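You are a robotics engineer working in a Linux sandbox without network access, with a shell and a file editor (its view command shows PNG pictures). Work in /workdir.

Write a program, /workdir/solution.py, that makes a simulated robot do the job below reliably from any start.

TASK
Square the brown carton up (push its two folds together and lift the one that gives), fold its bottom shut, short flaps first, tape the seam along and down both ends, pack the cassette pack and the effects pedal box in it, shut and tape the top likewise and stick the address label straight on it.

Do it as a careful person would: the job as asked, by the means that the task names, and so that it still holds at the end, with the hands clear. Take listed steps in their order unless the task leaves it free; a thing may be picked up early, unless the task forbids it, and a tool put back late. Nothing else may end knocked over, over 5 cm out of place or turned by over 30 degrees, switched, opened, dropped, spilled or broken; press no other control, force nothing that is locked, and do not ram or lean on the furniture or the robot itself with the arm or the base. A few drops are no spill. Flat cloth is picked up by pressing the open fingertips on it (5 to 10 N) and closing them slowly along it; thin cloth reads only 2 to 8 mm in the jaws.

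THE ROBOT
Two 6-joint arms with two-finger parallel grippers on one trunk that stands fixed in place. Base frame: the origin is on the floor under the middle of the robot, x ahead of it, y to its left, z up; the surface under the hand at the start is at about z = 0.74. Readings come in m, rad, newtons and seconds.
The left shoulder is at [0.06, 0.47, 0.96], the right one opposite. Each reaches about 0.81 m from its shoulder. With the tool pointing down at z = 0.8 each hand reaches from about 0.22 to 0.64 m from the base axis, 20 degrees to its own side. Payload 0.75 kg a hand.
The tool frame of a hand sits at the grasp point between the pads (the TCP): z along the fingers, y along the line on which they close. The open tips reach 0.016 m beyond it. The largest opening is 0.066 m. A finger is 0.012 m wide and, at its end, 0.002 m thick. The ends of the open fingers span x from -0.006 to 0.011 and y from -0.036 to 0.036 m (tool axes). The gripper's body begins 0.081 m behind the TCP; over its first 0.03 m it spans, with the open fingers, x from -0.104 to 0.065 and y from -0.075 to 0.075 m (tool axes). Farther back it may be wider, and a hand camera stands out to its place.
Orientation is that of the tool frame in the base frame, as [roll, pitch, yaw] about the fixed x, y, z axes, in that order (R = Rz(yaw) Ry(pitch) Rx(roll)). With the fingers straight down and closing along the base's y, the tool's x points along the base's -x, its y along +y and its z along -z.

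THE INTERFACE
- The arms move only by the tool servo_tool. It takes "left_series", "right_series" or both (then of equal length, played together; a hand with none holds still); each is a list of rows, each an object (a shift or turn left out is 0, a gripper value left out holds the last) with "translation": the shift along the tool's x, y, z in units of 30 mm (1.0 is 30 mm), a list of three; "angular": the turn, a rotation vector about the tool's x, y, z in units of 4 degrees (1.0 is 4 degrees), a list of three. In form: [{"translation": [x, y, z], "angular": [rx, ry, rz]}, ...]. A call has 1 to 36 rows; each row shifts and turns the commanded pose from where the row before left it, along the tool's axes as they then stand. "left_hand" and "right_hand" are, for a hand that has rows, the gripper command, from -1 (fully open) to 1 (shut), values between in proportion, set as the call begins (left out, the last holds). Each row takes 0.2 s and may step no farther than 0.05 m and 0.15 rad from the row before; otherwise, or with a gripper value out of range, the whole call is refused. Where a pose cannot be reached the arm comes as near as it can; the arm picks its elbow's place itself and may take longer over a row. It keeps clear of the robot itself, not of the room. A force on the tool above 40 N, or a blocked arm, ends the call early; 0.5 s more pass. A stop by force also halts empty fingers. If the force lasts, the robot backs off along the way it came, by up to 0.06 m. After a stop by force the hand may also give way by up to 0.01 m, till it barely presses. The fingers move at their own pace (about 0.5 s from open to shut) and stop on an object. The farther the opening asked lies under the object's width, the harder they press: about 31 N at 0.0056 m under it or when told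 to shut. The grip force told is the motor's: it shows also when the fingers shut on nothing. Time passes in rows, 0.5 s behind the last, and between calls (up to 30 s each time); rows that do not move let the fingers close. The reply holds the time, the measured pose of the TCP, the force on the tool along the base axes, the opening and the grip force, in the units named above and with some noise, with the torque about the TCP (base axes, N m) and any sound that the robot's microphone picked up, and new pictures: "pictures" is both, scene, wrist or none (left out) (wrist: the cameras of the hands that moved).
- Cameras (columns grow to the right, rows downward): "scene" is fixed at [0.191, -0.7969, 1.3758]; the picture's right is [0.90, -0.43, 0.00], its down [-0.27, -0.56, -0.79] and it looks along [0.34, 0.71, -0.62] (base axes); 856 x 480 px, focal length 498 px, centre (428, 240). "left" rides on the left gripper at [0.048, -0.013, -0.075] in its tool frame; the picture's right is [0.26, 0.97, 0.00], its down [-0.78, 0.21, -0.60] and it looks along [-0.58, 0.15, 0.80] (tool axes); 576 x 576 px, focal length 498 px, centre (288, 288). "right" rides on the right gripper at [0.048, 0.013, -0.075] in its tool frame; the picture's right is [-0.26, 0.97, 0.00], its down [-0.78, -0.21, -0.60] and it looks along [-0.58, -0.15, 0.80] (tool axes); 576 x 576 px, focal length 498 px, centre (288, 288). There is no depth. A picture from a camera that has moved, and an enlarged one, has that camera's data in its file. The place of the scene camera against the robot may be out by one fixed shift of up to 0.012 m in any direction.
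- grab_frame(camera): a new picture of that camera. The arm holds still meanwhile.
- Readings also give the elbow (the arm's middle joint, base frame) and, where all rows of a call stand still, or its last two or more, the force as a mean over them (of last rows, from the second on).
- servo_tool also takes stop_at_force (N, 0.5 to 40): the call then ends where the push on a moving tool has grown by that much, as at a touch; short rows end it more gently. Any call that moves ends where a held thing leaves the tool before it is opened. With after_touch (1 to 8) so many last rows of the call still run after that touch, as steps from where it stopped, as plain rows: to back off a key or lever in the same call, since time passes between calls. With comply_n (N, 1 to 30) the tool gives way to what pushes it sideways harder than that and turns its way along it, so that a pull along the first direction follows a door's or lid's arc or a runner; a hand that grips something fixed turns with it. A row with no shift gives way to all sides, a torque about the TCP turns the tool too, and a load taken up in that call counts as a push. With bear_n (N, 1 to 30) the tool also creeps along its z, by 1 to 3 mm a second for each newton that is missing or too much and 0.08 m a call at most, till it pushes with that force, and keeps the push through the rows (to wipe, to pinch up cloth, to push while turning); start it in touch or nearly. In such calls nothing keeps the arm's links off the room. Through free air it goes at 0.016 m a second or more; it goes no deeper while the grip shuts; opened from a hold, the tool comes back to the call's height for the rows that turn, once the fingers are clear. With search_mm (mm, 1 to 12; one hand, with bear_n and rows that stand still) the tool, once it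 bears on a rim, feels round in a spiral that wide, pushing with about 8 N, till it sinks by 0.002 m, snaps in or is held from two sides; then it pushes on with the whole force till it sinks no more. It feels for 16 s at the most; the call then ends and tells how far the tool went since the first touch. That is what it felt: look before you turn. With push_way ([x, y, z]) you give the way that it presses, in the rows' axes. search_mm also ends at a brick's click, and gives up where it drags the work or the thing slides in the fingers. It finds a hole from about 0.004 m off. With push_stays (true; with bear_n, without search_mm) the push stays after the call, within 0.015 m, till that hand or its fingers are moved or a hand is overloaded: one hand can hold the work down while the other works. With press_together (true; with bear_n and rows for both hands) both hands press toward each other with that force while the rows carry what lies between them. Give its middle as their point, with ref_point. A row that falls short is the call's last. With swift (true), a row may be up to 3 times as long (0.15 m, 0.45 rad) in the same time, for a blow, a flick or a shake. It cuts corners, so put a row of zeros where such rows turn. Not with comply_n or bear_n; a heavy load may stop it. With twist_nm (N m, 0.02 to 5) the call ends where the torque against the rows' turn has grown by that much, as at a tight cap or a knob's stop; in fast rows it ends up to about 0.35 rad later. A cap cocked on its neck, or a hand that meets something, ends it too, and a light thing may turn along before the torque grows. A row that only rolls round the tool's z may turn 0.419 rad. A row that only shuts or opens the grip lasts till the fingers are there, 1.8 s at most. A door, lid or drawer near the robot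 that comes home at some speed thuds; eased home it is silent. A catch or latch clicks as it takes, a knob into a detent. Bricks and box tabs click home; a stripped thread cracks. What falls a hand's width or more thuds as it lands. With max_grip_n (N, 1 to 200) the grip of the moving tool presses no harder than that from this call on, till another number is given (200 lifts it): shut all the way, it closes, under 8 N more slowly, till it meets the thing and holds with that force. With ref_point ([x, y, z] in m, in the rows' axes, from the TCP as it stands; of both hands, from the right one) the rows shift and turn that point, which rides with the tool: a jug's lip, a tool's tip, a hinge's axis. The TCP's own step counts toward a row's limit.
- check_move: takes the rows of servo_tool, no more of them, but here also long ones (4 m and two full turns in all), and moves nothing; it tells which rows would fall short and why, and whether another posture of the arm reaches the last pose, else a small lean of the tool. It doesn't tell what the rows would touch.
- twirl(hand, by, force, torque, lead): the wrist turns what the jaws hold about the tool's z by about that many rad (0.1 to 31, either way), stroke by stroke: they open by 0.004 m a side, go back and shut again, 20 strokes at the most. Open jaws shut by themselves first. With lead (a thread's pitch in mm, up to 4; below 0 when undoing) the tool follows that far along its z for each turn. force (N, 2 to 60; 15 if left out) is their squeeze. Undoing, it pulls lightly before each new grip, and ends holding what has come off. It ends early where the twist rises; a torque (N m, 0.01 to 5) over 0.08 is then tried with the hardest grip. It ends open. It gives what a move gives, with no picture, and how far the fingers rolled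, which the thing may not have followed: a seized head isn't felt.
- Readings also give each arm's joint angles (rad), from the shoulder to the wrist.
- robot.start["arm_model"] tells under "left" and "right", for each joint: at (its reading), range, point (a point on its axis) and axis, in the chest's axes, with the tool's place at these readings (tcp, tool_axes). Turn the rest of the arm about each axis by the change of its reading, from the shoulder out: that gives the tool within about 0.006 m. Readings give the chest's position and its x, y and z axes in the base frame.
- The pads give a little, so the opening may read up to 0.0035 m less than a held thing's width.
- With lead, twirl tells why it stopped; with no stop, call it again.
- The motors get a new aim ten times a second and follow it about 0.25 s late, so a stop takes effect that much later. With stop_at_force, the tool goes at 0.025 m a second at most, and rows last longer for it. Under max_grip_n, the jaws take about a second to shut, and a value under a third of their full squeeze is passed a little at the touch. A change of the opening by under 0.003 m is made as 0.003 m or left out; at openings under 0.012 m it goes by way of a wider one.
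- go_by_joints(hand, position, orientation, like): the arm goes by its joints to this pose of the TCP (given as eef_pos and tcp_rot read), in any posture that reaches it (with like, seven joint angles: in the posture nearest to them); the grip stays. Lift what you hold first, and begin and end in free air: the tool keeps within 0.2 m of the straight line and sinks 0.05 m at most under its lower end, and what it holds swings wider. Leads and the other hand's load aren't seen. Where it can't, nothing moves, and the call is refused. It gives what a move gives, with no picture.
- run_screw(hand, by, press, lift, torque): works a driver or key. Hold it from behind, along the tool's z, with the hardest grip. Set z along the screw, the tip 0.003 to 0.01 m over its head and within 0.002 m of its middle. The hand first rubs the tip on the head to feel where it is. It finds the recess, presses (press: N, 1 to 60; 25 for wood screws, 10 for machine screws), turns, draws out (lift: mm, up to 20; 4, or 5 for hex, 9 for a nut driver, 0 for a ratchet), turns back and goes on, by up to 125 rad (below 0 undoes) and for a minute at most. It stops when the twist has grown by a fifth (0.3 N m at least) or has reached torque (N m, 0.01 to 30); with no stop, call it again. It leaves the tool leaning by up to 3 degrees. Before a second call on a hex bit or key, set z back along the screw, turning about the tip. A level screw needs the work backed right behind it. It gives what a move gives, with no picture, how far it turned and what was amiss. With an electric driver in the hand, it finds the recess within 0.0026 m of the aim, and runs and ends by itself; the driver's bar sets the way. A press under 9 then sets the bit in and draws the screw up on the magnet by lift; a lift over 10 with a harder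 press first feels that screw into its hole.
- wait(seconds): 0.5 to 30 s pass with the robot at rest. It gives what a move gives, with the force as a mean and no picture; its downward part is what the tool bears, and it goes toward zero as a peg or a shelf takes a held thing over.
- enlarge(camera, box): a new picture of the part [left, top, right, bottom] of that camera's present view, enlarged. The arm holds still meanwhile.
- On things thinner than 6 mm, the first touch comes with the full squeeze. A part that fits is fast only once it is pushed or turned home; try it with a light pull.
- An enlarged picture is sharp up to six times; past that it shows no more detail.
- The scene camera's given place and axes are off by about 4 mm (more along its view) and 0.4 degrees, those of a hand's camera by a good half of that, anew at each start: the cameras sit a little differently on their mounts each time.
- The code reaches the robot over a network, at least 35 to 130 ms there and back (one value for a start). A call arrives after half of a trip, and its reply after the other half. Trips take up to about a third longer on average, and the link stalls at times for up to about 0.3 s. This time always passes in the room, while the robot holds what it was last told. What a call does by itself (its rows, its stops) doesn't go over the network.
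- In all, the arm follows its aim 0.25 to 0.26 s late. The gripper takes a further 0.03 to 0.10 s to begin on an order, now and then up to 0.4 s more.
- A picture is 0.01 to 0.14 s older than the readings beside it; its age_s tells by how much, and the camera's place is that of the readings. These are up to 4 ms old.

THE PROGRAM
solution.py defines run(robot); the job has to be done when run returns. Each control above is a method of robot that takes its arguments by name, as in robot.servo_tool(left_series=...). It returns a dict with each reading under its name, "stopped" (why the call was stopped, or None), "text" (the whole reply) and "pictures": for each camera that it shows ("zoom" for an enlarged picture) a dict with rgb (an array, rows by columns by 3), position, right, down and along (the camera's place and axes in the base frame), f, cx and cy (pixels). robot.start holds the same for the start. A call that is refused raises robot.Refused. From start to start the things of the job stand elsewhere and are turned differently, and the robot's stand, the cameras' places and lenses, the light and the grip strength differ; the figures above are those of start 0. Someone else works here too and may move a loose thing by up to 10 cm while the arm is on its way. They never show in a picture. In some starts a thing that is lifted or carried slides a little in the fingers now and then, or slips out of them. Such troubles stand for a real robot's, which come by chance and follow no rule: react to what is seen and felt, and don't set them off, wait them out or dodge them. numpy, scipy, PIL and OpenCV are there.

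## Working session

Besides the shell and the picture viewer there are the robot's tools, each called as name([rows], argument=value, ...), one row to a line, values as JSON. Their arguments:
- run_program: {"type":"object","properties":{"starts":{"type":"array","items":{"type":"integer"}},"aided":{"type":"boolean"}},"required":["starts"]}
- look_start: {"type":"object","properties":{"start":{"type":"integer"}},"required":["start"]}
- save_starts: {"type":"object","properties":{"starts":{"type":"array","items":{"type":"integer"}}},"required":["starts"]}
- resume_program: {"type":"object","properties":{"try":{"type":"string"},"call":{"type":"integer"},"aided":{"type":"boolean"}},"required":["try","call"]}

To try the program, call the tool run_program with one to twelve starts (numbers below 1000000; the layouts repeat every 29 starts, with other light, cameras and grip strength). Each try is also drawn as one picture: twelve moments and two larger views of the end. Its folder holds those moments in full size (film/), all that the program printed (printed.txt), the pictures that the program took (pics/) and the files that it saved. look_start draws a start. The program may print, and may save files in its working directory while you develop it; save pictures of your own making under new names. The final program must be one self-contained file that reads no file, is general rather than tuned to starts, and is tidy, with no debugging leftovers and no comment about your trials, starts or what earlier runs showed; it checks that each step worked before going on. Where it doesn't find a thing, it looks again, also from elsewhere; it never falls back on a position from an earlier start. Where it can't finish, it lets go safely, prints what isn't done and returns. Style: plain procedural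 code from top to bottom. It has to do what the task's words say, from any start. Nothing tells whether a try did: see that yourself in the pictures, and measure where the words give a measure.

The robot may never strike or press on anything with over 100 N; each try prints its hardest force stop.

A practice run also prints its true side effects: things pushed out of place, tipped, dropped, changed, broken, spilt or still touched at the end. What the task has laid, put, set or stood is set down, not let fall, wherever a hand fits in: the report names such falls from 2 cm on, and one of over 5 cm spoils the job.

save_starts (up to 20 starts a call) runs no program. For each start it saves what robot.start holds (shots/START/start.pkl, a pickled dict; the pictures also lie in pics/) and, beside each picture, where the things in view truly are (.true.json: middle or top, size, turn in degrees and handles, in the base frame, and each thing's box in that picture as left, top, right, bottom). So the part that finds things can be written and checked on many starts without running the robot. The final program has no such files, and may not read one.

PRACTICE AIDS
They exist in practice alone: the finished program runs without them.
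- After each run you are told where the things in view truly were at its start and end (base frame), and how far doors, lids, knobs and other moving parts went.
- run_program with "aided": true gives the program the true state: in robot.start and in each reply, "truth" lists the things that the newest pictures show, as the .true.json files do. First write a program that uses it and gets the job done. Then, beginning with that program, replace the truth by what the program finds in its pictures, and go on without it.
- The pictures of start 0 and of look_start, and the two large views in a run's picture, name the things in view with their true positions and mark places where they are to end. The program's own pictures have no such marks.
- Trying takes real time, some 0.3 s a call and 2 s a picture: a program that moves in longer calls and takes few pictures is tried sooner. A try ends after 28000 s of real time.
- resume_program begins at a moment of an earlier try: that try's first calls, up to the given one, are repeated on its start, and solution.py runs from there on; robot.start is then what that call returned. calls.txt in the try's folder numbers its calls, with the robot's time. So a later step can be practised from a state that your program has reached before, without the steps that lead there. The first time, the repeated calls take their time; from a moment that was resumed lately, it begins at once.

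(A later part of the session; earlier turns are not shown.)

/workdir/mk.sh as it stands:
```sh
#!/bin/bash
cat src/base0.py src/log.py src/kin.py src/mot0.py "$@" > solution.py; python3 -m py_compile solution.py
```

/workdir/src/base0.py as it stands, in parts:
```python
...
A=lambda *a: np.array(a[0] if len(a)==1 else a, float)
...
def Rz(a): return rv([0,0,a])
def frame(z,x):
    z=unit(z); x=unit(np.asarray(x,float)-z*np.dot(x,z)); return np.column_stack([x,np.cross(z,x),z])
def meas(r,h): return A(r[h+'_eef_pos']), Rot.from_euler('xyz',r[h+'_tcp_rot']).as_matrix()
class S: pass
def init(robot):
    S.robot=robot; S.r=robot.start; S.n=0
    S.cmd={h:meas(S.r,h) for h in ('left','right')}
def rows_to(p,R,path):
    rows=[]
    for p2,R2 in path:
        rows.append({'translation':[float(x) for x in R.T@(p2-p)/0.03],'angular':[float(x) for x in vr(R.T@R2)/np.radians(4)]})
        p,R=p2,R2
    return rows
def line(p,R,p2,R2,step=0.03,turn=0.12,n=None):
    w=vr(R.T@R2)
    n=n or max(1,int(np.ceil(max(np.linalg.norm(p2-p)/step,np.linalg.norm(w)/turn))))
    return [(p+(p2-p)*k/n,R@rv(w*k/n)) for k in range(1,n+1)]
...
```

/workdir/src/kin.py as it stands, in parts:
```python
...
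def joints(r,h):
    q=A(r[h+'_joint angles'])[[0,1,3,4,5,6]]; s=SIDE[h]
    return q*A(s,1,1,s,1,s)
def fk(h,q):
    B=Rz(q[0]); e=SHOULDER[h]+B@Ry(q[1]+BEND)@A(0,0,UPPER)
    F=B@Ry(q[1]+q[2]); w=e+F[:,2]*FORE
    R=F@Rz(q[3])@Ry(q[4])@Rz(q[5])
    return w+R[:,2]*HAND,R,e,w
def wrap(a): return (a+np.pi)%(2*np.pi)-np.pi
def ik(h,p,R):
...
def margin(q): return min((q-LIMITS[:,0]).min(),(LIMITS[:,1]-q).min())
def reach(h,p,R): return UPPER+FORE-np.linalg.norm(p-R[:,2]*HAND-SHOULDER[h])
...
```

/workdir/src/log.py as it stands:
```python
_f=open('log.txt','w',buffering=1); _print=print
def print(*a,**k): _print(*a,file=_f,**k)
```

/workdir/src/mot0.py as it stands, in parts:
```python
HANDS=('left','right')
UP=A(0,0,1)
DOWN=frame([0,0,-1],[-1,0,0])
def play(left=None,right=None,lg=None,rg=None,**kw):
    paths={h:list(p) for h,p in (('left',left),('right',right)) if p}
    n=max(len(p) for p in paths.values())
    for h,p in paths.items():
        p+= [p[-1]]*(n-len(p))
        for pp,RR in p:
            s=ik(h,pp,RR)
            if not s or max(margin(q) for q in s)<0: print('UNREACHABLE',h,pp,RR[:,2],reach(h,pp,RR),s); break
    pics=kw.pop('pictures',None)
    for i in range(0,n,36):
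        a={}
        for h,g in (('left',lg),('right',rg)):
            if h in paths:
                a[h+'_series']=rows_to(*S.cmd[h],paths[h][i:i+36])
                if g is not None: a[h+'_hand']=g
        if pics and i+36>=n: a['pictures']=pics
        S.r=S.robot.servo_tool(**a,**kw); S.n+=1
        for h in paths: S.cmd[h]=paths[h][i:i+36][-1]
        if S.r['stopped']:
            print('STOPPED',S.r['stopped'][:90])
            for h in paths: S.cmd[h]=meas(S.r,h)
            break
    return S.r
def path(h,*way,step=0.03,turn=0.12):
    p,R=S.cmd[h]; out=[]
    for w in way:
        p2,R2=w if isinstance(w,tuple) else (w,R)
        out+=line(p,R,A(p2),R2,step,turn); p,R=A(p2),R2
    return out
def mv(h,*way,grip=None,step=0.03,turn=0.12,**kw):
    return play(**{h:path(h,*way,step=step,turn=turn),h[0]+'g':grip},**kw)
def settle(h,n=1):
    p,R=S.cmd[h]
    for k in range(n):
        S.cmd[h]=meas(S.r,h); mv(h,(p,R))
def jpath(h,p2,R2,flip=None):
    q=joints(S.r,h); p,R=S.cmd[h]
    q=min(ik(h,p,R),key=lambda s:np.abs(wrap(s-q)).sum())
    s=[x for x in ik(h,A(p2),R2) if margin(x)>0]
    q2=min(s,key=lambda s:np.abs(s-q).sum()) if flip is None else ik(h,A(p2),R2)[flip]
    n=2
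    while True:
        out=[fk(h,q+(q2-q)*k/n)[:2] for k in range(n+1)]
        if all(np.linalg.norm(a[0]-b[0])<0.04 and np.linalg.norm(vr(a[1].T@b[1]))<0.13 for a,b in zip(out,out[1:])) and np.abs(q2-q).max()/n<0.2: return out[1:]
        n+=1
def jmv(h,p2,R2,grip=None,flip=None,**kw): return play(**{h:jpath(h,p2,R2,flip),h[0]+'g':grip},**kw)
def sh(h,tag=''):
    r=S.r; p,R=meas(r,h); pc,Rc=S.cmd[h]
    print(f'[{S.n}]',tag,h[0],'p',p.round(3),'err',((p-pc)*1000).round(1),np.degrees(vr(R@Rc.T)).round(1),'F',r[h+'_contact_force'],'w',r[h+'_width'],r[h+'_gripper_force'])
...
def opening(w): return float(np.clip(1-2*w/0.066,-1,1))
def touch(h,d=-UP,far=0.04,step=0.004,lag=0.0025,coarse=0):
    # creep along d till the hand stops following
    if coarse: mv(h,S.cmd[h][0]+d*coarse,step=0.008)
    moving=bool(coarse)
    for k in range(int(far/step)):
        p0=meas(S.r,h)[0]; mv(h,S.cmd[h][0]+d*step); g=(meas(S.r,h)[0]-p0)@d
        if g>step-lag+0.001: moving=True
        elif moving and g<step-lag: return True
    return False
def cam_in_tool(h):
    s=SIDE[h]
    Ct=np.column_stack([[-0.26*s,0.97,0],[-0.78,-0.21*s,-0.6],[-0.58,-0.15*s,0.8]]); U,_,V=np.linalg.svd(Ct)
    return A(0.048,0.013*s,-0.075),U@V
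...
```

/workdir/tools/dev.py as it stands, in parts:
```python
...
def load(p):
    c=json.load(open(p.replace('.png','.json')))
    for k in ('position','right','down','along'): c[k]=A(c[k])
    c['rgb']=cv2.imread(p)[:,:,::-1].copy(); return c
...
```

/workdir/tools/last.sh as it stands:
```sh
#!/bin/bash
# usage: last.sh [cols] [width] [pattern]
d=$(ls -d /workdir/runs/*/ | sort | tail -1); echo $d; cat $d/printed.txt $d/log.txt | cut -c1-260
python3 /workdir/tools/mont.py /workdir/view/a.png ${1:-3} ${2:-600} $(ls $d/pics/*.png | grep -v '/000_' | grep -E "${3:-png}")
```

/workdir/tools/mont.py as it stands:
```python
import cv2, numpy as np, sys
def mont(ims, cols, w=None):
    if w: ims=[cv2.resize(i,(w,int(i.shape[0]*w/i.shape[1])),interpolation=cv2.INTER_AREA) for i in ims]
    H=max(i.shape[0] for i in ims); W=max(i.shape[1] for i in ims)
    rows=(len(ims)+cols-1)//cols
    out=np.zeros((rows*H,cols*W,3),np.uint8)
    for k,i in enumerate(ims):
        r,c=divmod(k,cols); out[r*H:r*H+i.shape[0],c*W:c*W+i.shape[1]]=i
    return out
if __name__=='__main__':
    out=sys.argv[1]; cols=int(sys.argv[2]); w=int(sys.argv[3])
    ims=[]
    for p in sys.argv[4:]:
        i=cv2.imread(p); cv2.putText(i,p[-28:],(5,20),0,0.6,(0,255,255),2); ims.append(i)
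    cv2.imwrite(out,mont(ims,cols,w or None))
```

run_program(starts=[9], aided=true)

```text
start 9: the program ran to its end; ended at 40 s after 30 calls; force stops 0; side effects: post carton right is still touched; picture: runs/019_start9/film.png
truly, at the start (base frame, m): brown carton middle [0.49, -0.055, 0.742], turned -90.0 degrees; cassette pack middle [0.548, 0.108, 0.775], turned 164.0 degrees; brown carton inside top [0.445, -0.055, 0.818], turned -90.0 degrees; effects pedal box middle [0.387, 0.18, 0.764], turned -94.0 degrees; address label middle [0.62, 0.24, 0.815], turned -90.0 degrees; brown carton back bottom flap middle [0.401, -0.205, 0.751], turned to 0.0 degrees (shut 90.0, open 0.0); brown carton front bottom flap middle [0.401, -0.055, 0.742], turned to 0.0 degrees (shut 90.0, open 0.0); brown carton back wall middle [0.49, -0.205, 0.751], turned to 178.0 degrees (shut 90.0, open 0.0); brown carton left bottom flap middle [0.405, -0.025, 0.748], turned to 0.0 degrees (shut 90.0, open 0.0); brown carton left wall middle [0.49, -0.025, 0.748], turned to 2.0 degrees (shut 90.0, open 0.0); brown carton back top flap middle [0.579, -0.205, 0.751], turned to 0.0 degrees (shut 90.0, open 0.0); brown carton front top flap middle [0.579, -0.055, 0.742], turned to 0.0 degrees (shut 90.0, open 0.0); brown carton left top flap middle [0.575, -0.025, 0.748], turned to 0.0 degrees (shut 90.0, open 0.0); label feeder middle [0.646, 0.24, 0.777], turned -90.0 degrees; red tape gun middle [0.529, -0.486, 0.769], turned 10.0 degrees
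truly, at the end (base frame, m): brown carton middle [0.476, 0.066, 0.816], turned -87.0 degrees; cassette pack middle [0.558, 0.168, 0.775], turned 130.0 degrees; brown carton inside top [0.404, 0.074, 0.867], turned -87.0 degrees; effects pedal box middle [0.376, 0.205, 0.764], turned -84.0 degrees; address label middle [0.62, 0.24, 0.815], turned -90.0 degrees; brown carton right wall middle [0.485, -0.108, 0.863], turned to 3.7 degrees (shut 90.0, open 0.0); brown carton back bottom flap middle [0.398, -0.09, 0.829], turned to 0.0 degrees (shut 90.0, open 0.0); brown carton back wall middle [0.479, -0.077, 0.863], turned to 176.3 degrees (shut 90.0, open 0.0); brown carton right bottom flap middle [0.407, -0.12, 0.83], turned to -0.0 degrees (shut 90.0, open 0.0); brown carton right top flap middle [0.562, -0.095, 0.896], turned to -0.0 degrees (shut 90.0, open 0.0); brown carton back top flap middle [0.56, -0.064, 0.898], turned to 0.0 degrees (shut 90.0, open 0.0); brown carton front bottom flap middle [0.396, 0.052, 0.781], turned to -0.8 degrees (shut 90.0, open 0.0); brown carton left bottom flap middle [0.394, 0.084, 0.783], turned to 1.2 degrees (shut 90.0, open 0.0); brown carton left wall middle [0.471, 0.097, 0.816], turned to 3.7 degrees (shut 90.0, open 0.0); brown carton front top flap middle [0.557, 0.079, 0.85], turned to -0.0 degrees (shut 90.0, open 0.0); brown carton left top flap middle [0.549, 0.109, 0.849], turned to 0.0 degrees (shut 90.0, open 0.0)
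truly, parts that move: brown carton back bottom flap turns from 90 (shut) to 0 (open) degrees: 0 at the start, 0 to 0 on the way, 0 at the end; brown carton front bottom flap turns from 90 (shut) to 0 (open) degrees: 0 at the start, -0.9 to 0 on the way, -0.8 at the end; brown carton back wall turns from 90 (shut) to 0 (open) degrees: 178 at the start, 175.2 to 178 on the way, 176.3 at the end; brown carton left bottom flap turns from 90 (shut) to 0 (open) degrees: 0 at the start, 0 to 1.3 on the way, 1.2 at the end; brown carton left wall turns from 90 (shut) to 0 (open) degrees: 2 at the start, 2 to 4.8 on the way, 3.7 at the end; brown carton back top flap turns from 90 (shut) to 0 (open) degrees: 0 at the start, 0 to 0 on the way, 0 at the end; brown carton front top flap turns from 90 (shut) to 0 (open) degrees: 0 at the start, 0 to 0 on the way, -0 at the end; brown carton left top flap turns from 90 (shut) to 0 (open) degrees: 0 at the start, 0 to 0 on the way, 0 at the end
```

```bash
cd /workdir && tools/last.sh 4 450
```

```text
/workdir/runs/019_start9/
[(array([-1.2259,  0.9231,  1.4484,  1.3783,  0.5083, -0.3286]), np.float64(0.29688733778249277)), (array([-1.2259,  0.9231,  1.4484, -1.7633, -0.5083,  2.813 ]), np.float64(0.23703828787661774))]
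[5]  l p [ 0.34  -0.064  0.752] err [-0.3  0.7  0.4] [ 0.3 -0.  -0.3] F [-4.5, 8.9, 8.8] w 0.0 26.2
[10]  l p [ 0.339 -0.061  0.759] err [ -1.3   3.  -26.1] [ 1.6  0.9 -0.4] F [2.4, -6.1, -5.1] w 0.0 25.1
[12]  l p [ 0.362 -0.059  0.766] err [ -2.3   5.6 -18.9] [ 1.5  0.7 -0.2] F [-2.0, 3.7, -0.1] w 0.0 25.7
   T: brown carton [0.49, -0.055, 0.742] yaw -90.0 tilt 0 | bb=0 bt=0 bw=178 fb=0 ft=0 lb=0 lt=0 lw=2 
[14]  l p [ 0.365 -0.066  0.763] err [ 1.2 -1.5  2.9] [-0.5 -0.4 -0.3] F [-2.4, 5.7, 7.4] w 0.0 25.7
   T: brown carton [0.491, -0.056, 0.742] yaw -90.0 tilt 0 | bb=0 bt=0 bw=178 fb=-0 ft=0 lb=0 lt=0 lw=2 
[22]  r p [ 0.468 -0.322  0.776] err [-2.8 -0.3  2.4] [ 0.1  0.8 -0.3] F [-11.5, -4.5, 13.9] w 0.0649 0.1
[23]  r p [ 0.477 -0.294  0.776] err [  5.6 -13.2   2.4] [ 0.2 -0.  -2. ] F [-2.7, -8.4, 7.8] w 0.0655 0.1
   T: brown carton [0.491, -0.056, 0.742] yaw -90.0 tilt 0 | bb=0 bt=0 bw=178 fb=-0 ft=0 lb=0 lt=0 lw=2 
[25]  r p [ 0.471 -0.28   0.809] err [  0.4 -10.6 -22.3] [-0.9  1.5 -1.3] F [5.9, -6.3, -7.5] w 0.066 0.2
[25]  l p [ 0.366 -0.068  0.766] err [ 1.7 -4.   5.5] [-0.7 -0.7 -0.4] F [-7.6, 10.2, 16.7] w 0.0 25.7
   T: brown carton [0.482, -0.051, 0.793] yaw -88.0 tilt 24 | bb=0 bt=0 bw=178 fb=-0 ft=0 lb=1 lt=0 lw=2 
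[27]  r p [ 0.467 -0.238  0.855] err [ -3.9  -3.  -21.3] [-0.5  2.5 -0.5] F [-0.8, -1.4, -4.3] w 0.066 0.0
[27]  l p [ 0.365 -0.066  0.758] err [ 1.1 -1.9 -2.3] [-0.3 -0.2 -0.3] F [-0.8, 0.8, 2.1] w 0.0 25.2
   T: brown carton [0.486, -0.012, 0.804] yaw -90.0 tilt 24 | bb=0 bt=0 bw=175 fb=-1 ft=-0 lb=1 lt=0 lw=5 
[29]  r p [ 0.471 -0.156  0.896] err [ -0.4  -4.6 -10.7] [-0.5  1.3 -0.4] F [-4.0, -2.1, -0.8] w 0.066 0.0
[29]  l p [ 0.365 -0.066  0.757] err [ 0.7 -1.2 -3.7] [-0.3  0.  -0.2] F [-0.2, 1.1, 1.4] w 0.0 25.6
   T: brown carton [0.476, 0.066, 0.816] yaw -87.0 tilt 27 | bb=0 bt=0 bw=176 fb=-1 ft=-0 lb=1 lt=0 lw=4 rb=-0 rt=-0 
```

View /workdir/view/a.png

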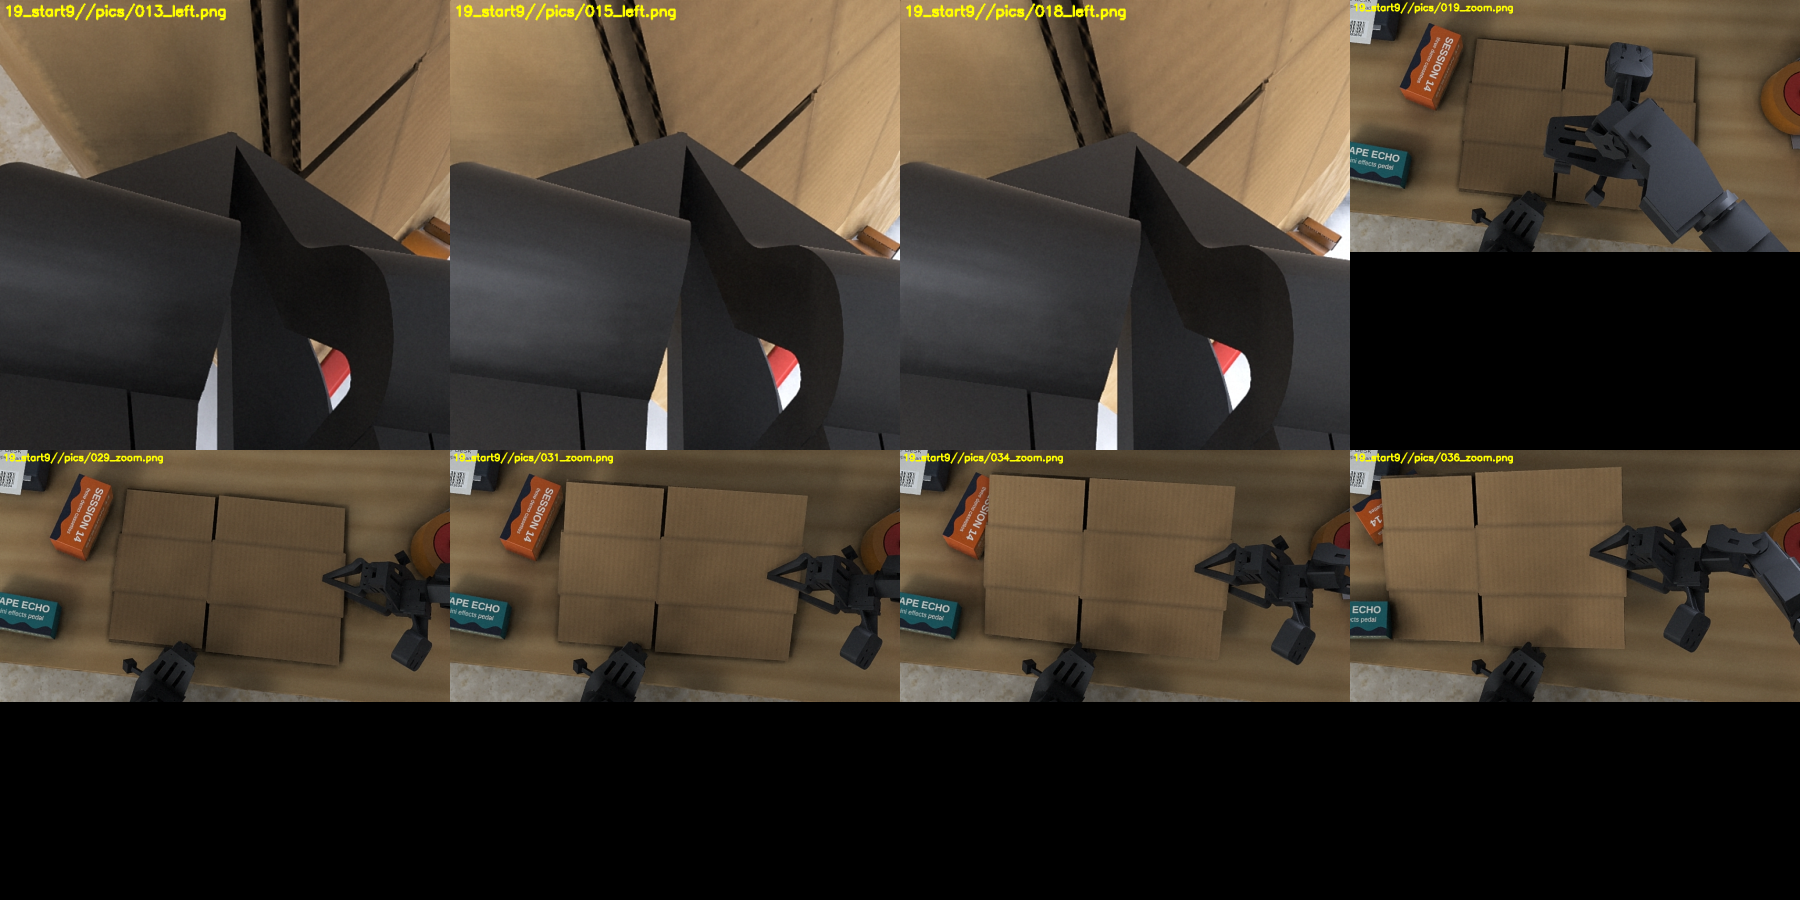

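```bash
cd /workdir && cat > exp/id1.py <<'EOF'
def run(robot):
    init(robot); D=[]
    def go(dq,n=1,tag=0):
        P={}
        for h in HANDS:
            P[h]=[fk(h,Q[h]+dq*(k+1)/n)[:2] for k in range(n)]; Q[h]=Q[h]+dq
        play(**P)
        D.append((tag,[(Q[h].copy(),joints(S.r,h),A(S.r[h+'_contact_force']),A(S.r[h+'_torque'])) for h in HANDS]))
    for tag,(pl,pr,zl,zr) in enumerate(((A(0.4,0.15,0.95),A(0.4,-0.25,0.95),A(0,0,-1),A(0,0,-1)),(A(0.42,-0.0,0.9),A(0.45,-0.3,1.0),A(0.4,-0.6,-0.7),A(0.2,0.8,-0.4)))):
        jmv('right',pr,frame(zr,[-1,0,0])); jmv('left',pl,frame(zl,[-1,0,0]))
        Q={h:min(ik(h,*S.cmd[h]),key=lambda s:np.abs(s-joints(S.r,h)).sum()) for h in HANDS}
        o=np.ones(6)
        go(o*0.05,2,tag); go(-o*0.1,4,tag)
        for k in range(8): go(o*0.008,1,tag)
        go(o*0.036,1,tag); go(o*0,3,tag)
        for k in range(8): go(-o*0.008,1,tag)
        go(-o*0.036,1,tag); go(o*0,3,tag); go(o*0.1,12,tag); go(-o*0.1,12,tag)
    pickle.dump(D,open('id.pkl','wb'))
EOF
./mk.sh exp/id1.py
```

```text
(no output)
```

run_program(starts=[9,33], aided=true)

```text
start 9: the program ran to its end; ended at 59 s after 52 calls; force stops 0; side effects: none; picture: runs/020_start9/film.png
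truly, at the start (base frame, m): brown carton middle [0.49, -0.055, 0.742], turned -90.0 degrees; cassette pack middle [0.548, 0.108, 0.775], turned 164.0 degrees; brown carton inside top [0.445, -0.055, 0.818], turned -90.0 degrees; effects pedal box middle [0.387, 0.18, 0.764], turned -94.0 degrees; address label middle [0.62, 0.24, 0.815], turned -90.0 degrees; brown carton back bottom flap middle [0.401, -0.205, 0.751], turned to 0.0 degrees (shut 90.0, open 0.0); brown carton front bottom flap middle [0.401, -0.055, 0.742], turned to 0.0 degrees (shut 90.0, open 0.0); brown carton back wall middle [0.49, -0.205, 0.751], turned to 178.0 degrees (shut 90.0, open 0.0); brown carton left bottom flap middle [0.405, -0.025, 0.748], turned to 0.0 degrees (shut 90.0, open 0.0); brown carton left wall middle [0.49, -0.025, 0.748], turned to 2.0 degrees (shut 90.0, open 0.0); brown carton back top flap middle [0.579, -0.205, 0.751], turned to 0.0 degrees (shut 90.0, open 0.0); brown carton front top flap middle [0.579, -0.055, 0.742], turned to 0.0 degrees (shut 90.0, open 0.0); brown carton left top flap middle [0.575, -0.025, 0.748], turned to 0.0 degrees (shut 90.0, open 0.0); label feeder middle [0.646, 0.24, 0.777], turned -90.0 degrees; red tape gun middle [0.529, -0.486, 0.769], turned 10.0 degrees
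truly, at the end (base frame, m): brown carton middle [0.49, -0.055, 0.742], turned -90.0 degrees; cassette pack middle [0.548, 0.108, 0.775], turned 164.0 degrees; brown carton inside top [0.445, -0.055, 0.818], turned -90.0 degrees; effects pedal box middle [0.387, 0.18, 0.764], turned -94.0 degrees; address label middle [0.62, 0.24, 0.815], turned -90.0 degrees; brown carton left bottom flap middle [0.405, -0.025, 0.748], turned to 0.0 degrees (shut 90.0, open 0.0); brown carton front bottom flap middle [0.401, -0.055, 0.742], turned to 0.0 degrees (shut 90.0, open 0.0); brown carton left wall middle [0.49, -0.025, 0.748], turned to 2.0 degrees (shut 90.0, open 0.0); brown carton back bottom flap middle [0.401, -0.205, 0.751], turned to 0.0 degrees (shut 90.0, open 0.0); brown carton left top flap middle [0.575, -0.025, 0.748], turned to 0.0 degrees (shut 90.0, open 0.0); brown carton front top flap middle [0.579, -0.055, 0.742], turned to 0.0 degrees (shut 90.0, open 0.0); brown carton back wall middle [0.49, -0.205, 0.751], turned to 178.0 degrees (shut 90.0, open 0.0); red tape gun middle [0.529, -0.486, 0.769], turned 10.0 degrees; brown carton back top flap middle [0.579, -0.205, 0.751], turned to 0.0 degrees (shut 90.0, open 0.0); label feeder middle [0.646, 0.24, 0.777], turned -90.0 degrees
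truly, parts that move: brown carton back bottom flap turns from 90 (shut) to 0 (open) degrees: 0 at the start, 0 to 0 on the way, 0 at the end; brown carton front bottom flap turns from 90 (shut) to 0 (open) degrees: 0 at the start, 0 to 0 on the way, 0 at the end; brown carton back wall turns from 90 (shut) to 0 (open) degrees: 178 at the start, 178 to 178 on the way, 178 at the end; brown carton left bottom flap turns from 90 (shut) to 0 (open) degrees: 0 at the start, 0 to 0 on the way, 0 at the end; brown carton left wall turns from 90 (shut) to 0 (open) degrees: 2 at the start, 2 to 2 on the way, 2 at the end; brown carton back top flap turns from 90 (shut) to 0 (open) degrees: 0 at the start, 0 to 0 on the way, 0 at the end; brown carton front top flap turns from 90 (shut) to 0 (open) degrees: 0 at the start, 0 to 0 on the way, 0 at the end; brown carton left top flap turns from 90 (shut) to 0 (open) degrees: 0 at the start, 0 to 0 on the way, 0 at the end

start 33: the program ran to its end; ended at 58 s after 52 calls; force stops 0; side effects: none; picture: runs/020_start33/film.png
truly, at the start (base frame, m): brown carton middle [0.427, -0.138, 0.742], turned -103.0 degrees; cassette pack middle [0.43, 0.088, 0.775], turned -136.0 degrees; brown carton inside top [0.384, -0.128, 0.818], turned -103.0 degrees; effects pedal box middle [0.428, 0.238, 0.764], turned -176.0 degrees; address label middle [0.633, 0.138, 0.815], turned -89.0 degrees; brown carton left bottom flap middle [0.351, -0.09, 0.748], turned to 0.0 degrees (shut 90.0, open 0.0); brown carton front bottom flap middle [0.341, -0.118, 0.742], turned to 0.0 degrees (shut 90.0, open 0.0); brown carton back bottom flap middle [0.307, -0.264, 0.751], turned to 0.0 degrees (shut 90.0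, open 0.0); brown carton left wall middle [0.434, -0.109, 0.748], turned to 2.0 degrees (shut 90.0, open 0.0); brown carton back wall middle [0.394, -0.284, 0.751], turned to 178.0 degrees (shut 90.0, open 0.0); brown carton left top flap middle [0.517, -0.128, 0.748], turned to 0.0 degrees (shut 90.0, open 0.0); brown carton front top flap middle [0.514, -0.158, 0.742], turned to 0.0 degrees (shut 90.0, open 0.0); brown carton back top flap middle [0.48, -0.304, 0.751], turned to 0.0 degrees (shut 90.0, open 0.0); label feeder middle [0.659, 0.139, 0.777], turned -89.0 degrees
truly, at the end (base frame, m): brown carton middle [0.427, -0.138, 0.742], turned -103.0 degrees; cassette pack middle [0.43, 0.088, 0.775], turned -136.0 degrees; brown carton inside top [0.384, -0.128, 0.818], turned -103.0 degrees; effects pedal box middle [0.428, 0.238, 0.764], turned -176.0 degrees; address label middle [0.633, 0.138, 0.815], turned -89.0 degrees; brown carton left wall middle [0.434, -0.109, 0.748], turned to 2.0 degrees (shut 90.0, open 0.0); brown carton left bottom flap middle [0.351, -0.09, 0.748], turned to 0.0 degrees (shut 90.0, open 0.0); brown carton front bottom flap middle [0.341, -0.118, 0.742], turned to 0.0 degrees (shut 90.0, open 0.0); brown carton left top flap middle [0.517, -0.128, 0.748], turned to 0.0 degrees (shut 90.0, open 0.0); brown carton front top flap middle [0.514, -0.158, 0.742], turned to 0.0 degrees (shut 90.0, open 0.0); brown carton back top flap middle [0.48, -0.304, 0.751], turned to 0.0 degrees (shut 90.0, open 0.0); brown carton back wall middle [0.394, -0.284, 0.751], turned to 178.0 degrees (shut 90.0, open 0.0); red tape gun middle [0.528, -0.497, 0.769], turned 36.0 degrees; brown carton back bottom flap middle [0.307, -0.264,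 0.751], turned to 0.0 degrees (shut 90.0, open 0.0); label feeder middle [0.659, 0.139, 0.777], turned -89.0 degrees; carton leaflet middle [0.84, -0.25, 0.873], turned -96.0 degrees
truly, parts that move: brown carton left bottom flap turns from 90 (shut) to 0 (open) degrees: 0 at the start, 0 to 0 on the way, 0 at the end; brown carton front bottom flap turns from 90 (shut) to 0 (open) degrees: 0 at the start, 0 to 0 on the way, 0 at the end; brown carton back bottom flap turns from 90 (shut) to 0 (open) degrees: 0 at the start, 0 to 0 on the way, 0 at the end; brown carton left wall turns from 90 (shut) to 0 (open) degrees: 2 at the start, 2 to 2 on the way, 2 at the end; brown carton back wall turns from 90 (shut) to 0 (open) degrees: 178 at the start, 178 to 178 on the way, 178 at the end; brown carton left top flap turns from 90 (shut) to 0 (open) degrees: 0 at the start, 0 to 0 on the way, 0 at the end; brown carton front top flap turns from 90 (shut) to 0 (open) degrees: 0 at the start, 0 to 0 on the way, 0 at the end; brown carton back top flap turns from 90 (shut) to 0 (open) degrees: 0 at the start, 0 to 0 on the way, 0 at the end
```

```bash
cd /workdir && python3 - <<'EOF'
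import pickle,numpy as np
np.set_printoptions(precision=1,suppress=True,linewidth=200)
D=pickle.load(open('runs/020_start9/id.pkl','rb'))
for i,(tag,hs) in enumerate(D):
    if tag==0 or i%24 in (0,1,10,11,20,21,22,23): print(i%24,'  '.join(str(((q-c)*1000).round(0).astype(int)) for c,q,F,T in hs), hs[1][2],hs[1][3].round(2)*100)
D=pickle.load(open('runs/020_start33/id.pkl','rb'))
for i,(tag,hs) in enumerate(D):
    if i%24 in (0,1,22,23): print(i%24,'  '.join(str(((q-c)*1000).round(0).astype(int)) for c,q,F,T in hs))
EOF
cat runs/020_start9/log.txt
```

```text
0 [ -4 -10 -16  -6   7   0]  [ -3 -18  -4   2 -11  -6] [ 0.3 -0.3  1.4] [ 2. -9.  4.]
1 [-1 27  9  6  9  4]  [-4 16 17 10  0 -7] [ 1.1  1.2 -2.8] [-6. 11. -1.]
2 [-4 17  1  0  3 -2]  [ -5   8   7   2  -3 -12] [-0.6 -0.5 -1.5] [  4. -12.   5.]
3 [-3  9 -7 -3  0 -3]  [-6  0  1  3 -6 -6] [ 1.1 -0.2 -0.8] [  3. -14.   2.]
4 [ -3   1 -10   0   1  -6]  [-5 -8 -5  3 -2 -9] [0.9 0.4 0.9] [  4. -14.   2.]
5 [ 0 -5 -6 -3 -2  3]  [ -3 -14  -6   2  -5 -10] [0.1 0.6 1.8] [  3. -14.   2.]
6 [ -6 -10 -10   1  -3  -5]  [ -4 -15  -4   1  -4  -5] [-0.3  0.6  2. ] [  6. -12.  -3.]
7 [ -4  -9 -11  -3   0  -6]  [ -5 -18  -3   2  -5  -8] [0.4 0.2 1.3] [  3. -11.   0.]
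8 [ -5 -10 -11  -3   2  -3]  [ -2 -17  -1   4  -4  -2] [ 0.  -0.2  1.1] [ 2. -7.  1.]
9 [ -4 -14  -3  -4  -4  -4]  [ -2 -18  -2   2  -9  -9] [1.1 0.3 0.9] [  8. -13.   3.]
10 [ -5 -17  -2  -3  -9  -5]  [ -1 -21   1  -1 -11  -4] [ 0.2 -0.5  1.5] [  4. -19.   4.]
11 [ -4 -15   1  -1  -9  -5]  [ -1 -19   4   1 -11  -3] [-0.3 -0.1  1.1] [  1. -12.   0.]
12 [ 3 -7  9  3  1  3]  [  2 -11  12   7  -2   0] [-4.  -3.2 -0.5] [ 2.  2. -4.]
13 [2 1 7 6 7 4]  [ 5 -3 10  3  1  3] [-2.1  0.3 -1. ] [-7. 13. -1.]
14 [3 9 9 5 3 8]  [2 5 6 5 6 4] [-1.1 -0.3 -1. ] [-4. 11.  3.]
15 [ 4 17 10  5  6  2]  [ 1 13  3  5  5  0] [ 0.5  0.6 -1.8] [-8.  8.  1.]
16 [ 3 25 12  7  3  5]  [ 1 19  8  7 -1  2] [ 0.9  1.8 -1.1] [-8. 12.  0.]
17 [ 3 29  7  3  8  9]  [ 0 22  9 12  2 -5] [ 0.8  0.3 -2.9] [-5. 11. -2.]
18 [ 4 30  5  1  9  5]  [ 1 23  6  4  3  3] [ 1.2  0.5 -2.4] [-2.  9.  0.]
19 [ 3 28  9  5  3  6]  [-1 24  4 11  5 -8] [-0.1  0.9 -3.1] [ 3.  3. -3.]
20 [ 4 30  5  5  6  6]  [-2 21  8 12  1 -7] [-0.1  0.4 -2.8] [-4. 12. -4.]
21 [ 4 30  3  5  4  6]  [-2 21  5  8  1 -7] [ 0.7  1.2 -2.9] [-3. 11. -5.]
22 [ -2 -12  -8  -5  -4   2]  [ -1 -12 -10  -3  -6  -8] [1.1 0.4 1.8] [  1. -14.   5.]
23 [ 2 27 10  6  9  6]  [-2 21 12 13  0 -4] [ 0.5  0.3 -2.3] [-8. 14. -7.]
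0 [  1 -13  -7  -8   3  11]  [ -7 -11  -8  -1   7  -4] [0.8 0.4 1.9] [-11.  -5.  -7.]
1 [  0  33  10  42   7 -40]  [-4 26 12 17 16 -2] [-0.5  0.6 -3.5] [10.  6.  7.]
10 [ -2 -15  -1  -6  -2   1]  [ -7 -11  -3   7   8 -13] [ 0.7 -0.3  1.2] [-8. -6. -4.]
11 [ -2 -13   1  -6  -2   3]  [ -3 -11  -3   7   8  -8] [0.2 0.  1.9] [6. 4. 6.]
20 [  2  35   7  17  10 -12]  [ -6  29  13  22  18 -14] [ 0.7 -0.7 -2.1] [13.  9. 11.]
21 [ 2 33  7  9  9 -7]  [ -6  29  12  20  18 -14] [ 0.2  0.2 -2.7] [10.  8.  8.]
22 [  0 -11  -9   1   5  -1]  [ -7  -9  -6   0   7 -10] [ 1.5 -0.3  2.2] [-13.  -6.  -7.]
23 [  2  31  12  26   5 -19]  [-4 24 13 17 11 -7] [ 0.5  0.4 -3.5] [13.  4. 10.]
0 [  0 -10 -13 -10  -4   0]  [ -8 -18   4   8 -11 -13]
1 [ 0 29  7  5  6  0]  [ -7  20  12  19   3 -13]
22 [ -2 -15  -1  -8  -5   3]  [ -3 -14  -3   4  -4  -3]
23 [ 4 29  9  3  4  6]  [-2 23 10 13  5 -2]
0 [  0 -11  -4  -9  -4   6]  [-5 -2 -5  2  8 -8]
1 [  4  31  12  12   5 -11]  [-4 26 15 15 16 -2]
22 [  0  -8 -11  -4   0  -1]  [-7 -2 -5  6  7 -6]
23 [  2  33   2  30  14 -23]  [-3 28 12 11 12  3]
```

```bash
cd /workdir && python3 - <<'EOF'
s=open('src/mot0.py').read()
i=s.index('def play'); j=s.index('def path')
new='''PLAY=A(0.0025,0.019,0.0065,0.004,0.004,0.003); SAG=A(-0.001,0.007,0.003,0.003,0.002,-0.001)
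_init=init
def init(robot):
    _init(robot); S.sent=dict(S.cmd); S.q={h:joints(S.r,h) for h in HANDS}
    S.way={h:np.zeros(6) for h in HANDS}; S.sag={h:np.zeros(6) for h in HANDS}
    S.cam=robot.start['pictures'].get('scene')
    if S.r['time_s']>0:
        st=pickle.load(open('/workdir/states/%.1f.pkl'%S.r['time_s'],'rb')) if False else None
def nearest(h,p,R,q):
    s=ik(h,p,R)
    if not s: return None
    return min(s,key=lambda x:np.abs(wrap(x-q))[3:].sum())
def lead(h,p,R):
    q=nearest(h,p,R,S.q[h])
    if q is None or margin(q)<0:
        print('UNREACHABLE',h,p,R[:,2],reach(h,p,R),q); raise RuntimeError('unreachable')
    S.way[h]=np.clip(S.way[h]+wrap(q-S.q[h])/0.0015,-1,1); S.q[h]=q
    return fk(h,q+PLAY*S.way[h]-S.sag[h])[:2]
def play(left=None,right=None,lg=None,rg=None,**kw):
    paths={h:list(p) for h,p in (('left',left),('right',right)) if p}
    n=max(len(p) for p in paths.values())
    last={h:S.sent[h] for h in paths}; out={h:[] for h in paths}
    for k in range(n):
        nxt={h:lead(h,*p[min(k,len(p)-1)]) for h,p in paths.items()}
        m=max(len(line(*last[h],*nxt[h],0.048,0.145)) for h in paths)
        for h in paths: out[h]+=line(*last[h],*nxt[h],n=m)
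        last=nxt
    n=len(out[h]); pics=kw.pop('pictures',None)
    for h in paths: S.cmd[h]=paths[h][-1]
    for i in range(0,n,36):
        a={}
        for h,g in (('left',lg),('right',rg)):
            if h in paths:
                a[h+'_series']=rows_to(*S.sent[h],out[h][i:i+36])
                if g is not None: a[h+'_hand']=g
        if pics and i+36>=n: a['pictures']=pics
        S.r=S.robot.servo_tool(**a,**kw); S.n+=1
        for h in paths: S.sent[h]=out[h][i:i+36][-1]
        L=[l for l in S.r['text'].split('\\n') if not re.match(r'(left|right)_(eef_pos|tcp_rot|contact_force|torque|width|gripper_force|joint angles|elbow)|chest|time_s|(left|right) joints allow|stopped',l)]
        if L: print('   text:',L)
        if S.r['stopped']:
            print('STOPPED',S.r['stopped'][:90])
            for h in paths: S.cmd[h]=S.sent[h]=meas(S.r,h); S.q[h]=joints(S.r,h); S.way[h]*=0; S.sag[h]*=0
            break
    return S.r
'''
s=s[:i]+new+s[j:]
i=s.index('def settle'); j=s.index('def jpath')
s=s[:i]+'''def settle(h,n=2,tol=0.0012):
    for k in range(n):
        p,R=meas(S.r,h)
        if np.linalg.norm(p-S.cmd[h][0])<tol: return
        q=nearest(h,p,R,S.q[h]); S.sag[h]=S.sag[h]+wrap(q-S.q[h]); S.q[h]=q
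        play(**{h:[S.cmd[h]]})
'''+s[j:]
i=s.index('def touch'); j=s.index('def cam_in_tool')
s=s[:i]+'''def touch(h,d=-UP,far=0.04,step=0.004,lag=0.004,coarse=0):
    if coarse: mv(h,S.cmd[h][0]+d*coarse,step=0.008)
    for k in range(int(far/step)):
        mv(h,S.cmd[h][0]+d*step)
        if (S.cmd[h][0]-meas(S.r,h)[0])@d>lag: return True
    return False
'''+s[j:]
s='import re\n'+s
s=s.replace("""    if S.r['time_s']>0:
        st=pickle.load(open('/workdir/states/%.1f.pkl'%S.r['time_s'],'rb')) if False else None
""","")
open('src/mot1.py','w').write(s)
EOF
sed -i 's/mot0/mot1/' mk.sh
cat > exp/id2.py <<'EOF'
def run(robot):
    init(robot); rng=np.random.default_rng(0)
    for pl,pr,zl,zr in ((A(0.42,-0.0,0.87),A(0.45,-0.3,0.85),A(0.4,-0.6,-0.7),A(0.0,0.0,-1)),):
        jmv('right',pr,frame(zr,[-1,0,0])); jmv('left',pl,frame(zl,[-1,0,0]))
        for h in HANDS: sh(h); settle(h,1); sh(h); settle(h,1); sh(h); print(S.sag[h])
        for d in ([0,0,-.02],[0,0,.005],[.02,0,0],[0,0,-.004],[0,.02,0],[-.03,0,0],[0,-.03,0],[0,0,.003],[0,0,.03],[.05,.05,-.05]):
            play(**{h:path(h,S.cmd[h][0]+d,step=0.01) for h in HANDS})
            print(d,[((meas(S.r,h)[0]-S.cmd[h][0])*1000).round(1) for h in HANDS])
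    print(S.r['text'])
    mv('right',(A(0.36,-0.01,0.87),frame([0.52,0.85,0],[-1,0,0])@Rz(0.5))); sh('right')
    print(robot.check_move(right_series=rows_to(*S.sent['right'],path('right',A(0.25,-0.01,0.87))))['text'])
    mv('left',A(0.35,0.3,1.0))
    print(robot.check_move(right_series=rows_to(*S.sent['right'],path('right',A(0.25,-0.01,0.87))))['text'])
    mv('right',A(0.25,-0.01,0.87)); sh('right'); print(S.r['text'])
EOF
python3 - <<'EOF'
s=open('/workdir/exp/id2.py').read()
s=s.replace("    mv('right',(A(0.36,-0.01,0.87)","    mv('left',A(0.35,0.3,1.0)); mv('right',(A(0.36,-0.01,0.87)")
s=s.replace("""    print(robot.check_move(right_series=rows_to(*S.sent['right'],path('right',A(0.25,-0.01,0.87))))['text'])
    mv('left',A(0.35,0.3,1.0))
""","")
open('/workdir/exp/id2.py','w').write(s)
EOF
./mk.sh exp/id2.py
```

```text
(no output)
```

run_program(starts=[9], aided=true)

```text
start 9: the program crashed; ended at 23 s after 16 calls; force stops 0; side effects: none; picture: runs/021_start9/film.png
truly, at the start (base frame, m): brown carton middle [0.49, -0.055, 0.742], turned -90.0 degrees; cassette pack middle [0.548, 0.108, 0.775], turned 164.0 degrees; brown carton inside top [0.445, -0.055, 0.818], turned -90.0 degrees; effects pedal box middle [0.387, 0.18, 0.764], turned -94.0 degrees; address label middle [0.62, 0.24, 0.815], turned -90.0 degrees; brown carton back bottom flap middle [0.401, -0.205, 0.751], turned to 0.0 degrees (shut 90.0, open 0.0); brown carton front bottom flap middle [0.401, -0.055, 0.742], turned to 0.0 degrees (shut 90.0, open 0.0); brown carton back wall middle [0.49, -0.205, 0.751], turned to 178.0 degrees (shut 90.0, open 0.0); brown carton left bottom flap middle [0.405, -0.025, 0.748], turned to 0.0 degrees (shut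 90.0, open 0.0); brown carton left wall middle [0.49, -0.025, 0.748], turned to 2.0 degrees (shut 90.0, open 0.0); brown carton back top flap middle [0.579, -0.205, 0.751], turned to 0.0 degrees (shut 90.0, open 0.0); brown carton front top flap middle [0.579, -0.055, 0.742], turned to 0.0 degrees (shut 90.0, open 0.0); brown carton left top flap middle [0.575, -0.025, 0.748], turned to 0.0 degrees (shut 90.0, open 0.0); label feeder middle [0.646, 0.24, 0.777], turned -90.0 degrees; red tape gun middle [0.529, -0.486, 0.769], turned 10.0 degrees
truly, at the end (base frame, m): brown carton middle [0.49, -0.055, 0.742], turned -90.0 degrees; cassette pack middle [0.548, 0.108, 0.775], turned 164.0 degrees; brown carton inside top [0.445, -0.055, 0.818], turned -90.0 degrees; effects pedal box middle [0.387, 0.18, 0.764], turned -94.0 degrees; address label middle [0.62, 0.24, 0.815], turned -90.0 degrees; brown carton back wall middle [0.49, -0.205, 0.751], turned to 178.0 degrees (shut 90.0, open 0.0); brown carton back bottom flap middle [0.401, -0.205, 0.751], turned to 0.0 degrees (shut 90.0, open 0.0); brown carton back top flap middle [0.579, -0.205, 0.751], turned to 0.0 degrees (shut 90.0, open 0.0); red tape gun middle [0.529, -0.486, 0.769], turned 10.0 degrees; brown carton front bottom flap middle [0.401, -0.055, 0.742], turned to 0.0 degrees (shut 90.0, open 0.0); brown carton front top flap middle [0.579, -0.055, 0.742], turned to 0.0 degrees (shut 90.0, open 0.0); brown carton left wall middle [0.49, -0.025, 0.748], turned to 2.0 degrees (shut 90.0, open 0.0); brown carton left bottom flap middle [0.405, -0.025, 0.748], turned to 0.0 degrees (shut 90.0, open 0.0); brown carton left top flap middle [0.575, -0.025, 0.748], turned to 0.0 degrees (shut 90.0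, open 0.0); label feeder middle [0.646, 0.24, 0.777], turned -90.0 degrees; carton leaflet middle [0.884, -0.13, 0.873], turned -90.0 degrees
truly, parts that move: brown carton back bottom flap turns from 90 (shut) to 0 (open) degrees: 0 at the start, 0 to 0 on the way, 0 at the end; brown carton front bottom flap turns from 90 (shut) to 0 (open) degrees: 0 at the start, 0 to 0 on the way, 0 at the end; brown carton back wall turns from 90 (shut) to 0 (open) degrees: 178 at the start, 178 to 178 on the way, 178 at the end; brown carton left bottom flap turns from 90 (shut) to 0 (open) degrees: 0 at the start, 0 to 0 on the way, 0 at the end; brown carton left wall turns from 90 (shut) to 0 (open) degrees: 2 at the start, 2 to 2 on the way, 2 at the end; brown carton back top flap turns from 90 (shut) to 0 (open) degrees: 0 at the start, 0 to 0 on the way, 0 at the end; brown carton front top flap turns from 90 (shut) to 0 (open) degrees: 0 at the start, 0 to 0 on the way, 0 at the end; brown carton left top flap turns from 90 (shut) to 0 (open) degrees: 0 at the start, 0 to 0 on the way, 0 at the end
Traceback (most recent call last):
  File "solution.py", line 207, in run
    mv('left',A(0.35,0.3,1.0)); mv('right',(A(0.36,-0.01,0.87),frame([0.52,0.85,0],[-1,0,0])@Rz(0.5))); sh('right')
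                                ~~^^^^^^^^^^^^^^^^^^^^^^^^^^^^^^^^^^^^^^^^^^^^^^^^^^^^^^^^^^^^^^^^^^^^
  File "solution.py", line 137, in mv
    return play(**{h:path(h,*way,step=step,turn=turn),h[0]+'g':grip},**kw)
  File "solution.py", line 108, in play
    nxt={h:lead(h,*p[min(k,len(p)-1)]) for h,p in paths.items()}
           ~~~~^^^^^^^^^^^^^^^^^^^^^^^
  File "solution.py", line 100, in lead
    print('UNREACHABLE',h,p,R[:,2],reach(h,p,R),q); raise RuntimeError('unreachable')
                                                    ^^^^^^^^^^^^^^^^^^^^^^^^^^^^^^^^^
RuntimeError: unreachable
```

```bash
cd /workdir && cat runs/021_start9/log.txt | cut -c1-220
```

```text
[2]  l p [0.421 0.002 0.866] err [ 0.6  1.6 -3.8] [0.7 0.3 0.2] F [1.8, -1.3, 3.2] w 0.066 0.0
[3]  l p [ 0.419 -0.001  0.867] err [-0.8 -0.9 -3. ] [ 0.   0.1 -0.2] F [4.8, -5.1, -2.4] w 0.066 0.1
[4]  l p [ 0.419 -0.     0.869] err [-0.8 -0.5 -1. ] [-0.1  0.1 -0.3] F [5.3, -4.0, -3.4] w 0.066 0.0
[ 0.0003  0.0128 -0.0043  0.0155  0.0057 -0.0137]
[4]  r p [ 0.45  -0.298  0.85 ] err [-0.5  2.  -0.4] [ 0.3  0.2 -0.1] F [4.5, 1.8, -1.5] w 0.066 0.0
[5]  r p [ 0.451 -0.3    0.849] err [ 0.6 -0.  -0.7] [ 0.2 -0.  -0.2] F [5.7, 3.7, -0.4] w 0.066 0.0
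[5]  r p [ 0.451 -0.3    0.849] err [ 0.6 -0.  -0.7] [ 0.2 -0.  -0.2] F [5.7, 3.7, -0.4] w 0.066 0.0
[ 0.0016  0.0024 -0.0025  0.008   0.0015 -0.0011]
[0, 0, -0.02] [array([-0.2, -0.3,  1.5]), array([ 0.3, -1.2, -1.5])]
[0, 0, 0.005] [array([-1.1,  1.9, -2.5]), array([-0.6, -2.4, -1.7])]
[0.02, 0, 0] [array([0.2, 1. , 1.2]), array([-1.3, -1.3, -2.3])]
[0, 0, -0.004] [array([1. , 0.4, 2.2]), array([-0.9, -1.6, -2. ])]
[0, 0.02, 0] [array([ 1.3,  0.7, -0.9]), array([-0.8, -2.1, -2.8])]
[-0.03, 0, 0] [array([1.2, 0.5, 0.8]), array([ 0.1, -0.9, -2.5])]
[0, -0.03, 0] [array([-0.2,  2.8, -0.5]), array([ 0.2, -0.7, -2.7])]
[0, 0, 0.003] [array([-2.5,  2.2, -2.2]), array([-1.1, -1.4, -2.5])]
[0, 0, 0.03] [array([-2. ,  2.1, -2.5]), array([-0.1, -1.7, -2.2])]
[0.05, 0.05, -0.05] [array([0. , 0.7, 1.4]), array([-2.7, -1.1, -3. ])]
time_s: 19.7
left_eef_pos: [0.46, 0.0407, 0.8354]
left_tcp_rot: [-2.39, 0.311, -2.861]
left_contact_force: [0.2, -0.9, 1.1]
left_torque: [0.04, -0.09, 0.03]
left_width: 0.066
left_gripper_force: 0.1
left_joint angles: [0.771, 0.607, 0.0, 1.684, 1.182, 0.157, -0.187]
left_elbow: [0.2181, 0.3171, 1.1731]
right_eef_pos: [0.4873, -0.2611, 0.811]
right_tcp_rot: [-3.136, -0.003, -3.135]
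right_contact_force: [-6.2, -3.0, 0.2]
right_torque: [0.09, -0.14, 0.0]
right_width: 0.066
right_gripper_force: 0.1
right_joint angles: [0.456, 0.62, 0.0, 1.511, -0.003, 1.018, 0.45]
right_elbow: [0.2599, -0.3721, 1.17]
left joints allow a turn about the tool's z of: [2.793, -3.316]
right joints allow a turn about the tool's z of: [2.618, -3.491]
chest position: [-0.0004, -0.0, 0.96]
chest axes: [[1.0, 0.0, 0.0], [0.0, 1.0, 0.0], [0.0, 0.0, 1.0]]
UNREACHABLE right [ 0.36 -0.01  0.87] [0.5219 0.853  0.    ] 0.2448395284268437 [ 0.9764  0.7074  2.0609  3.0929  1.1979 -1.053 ]
```

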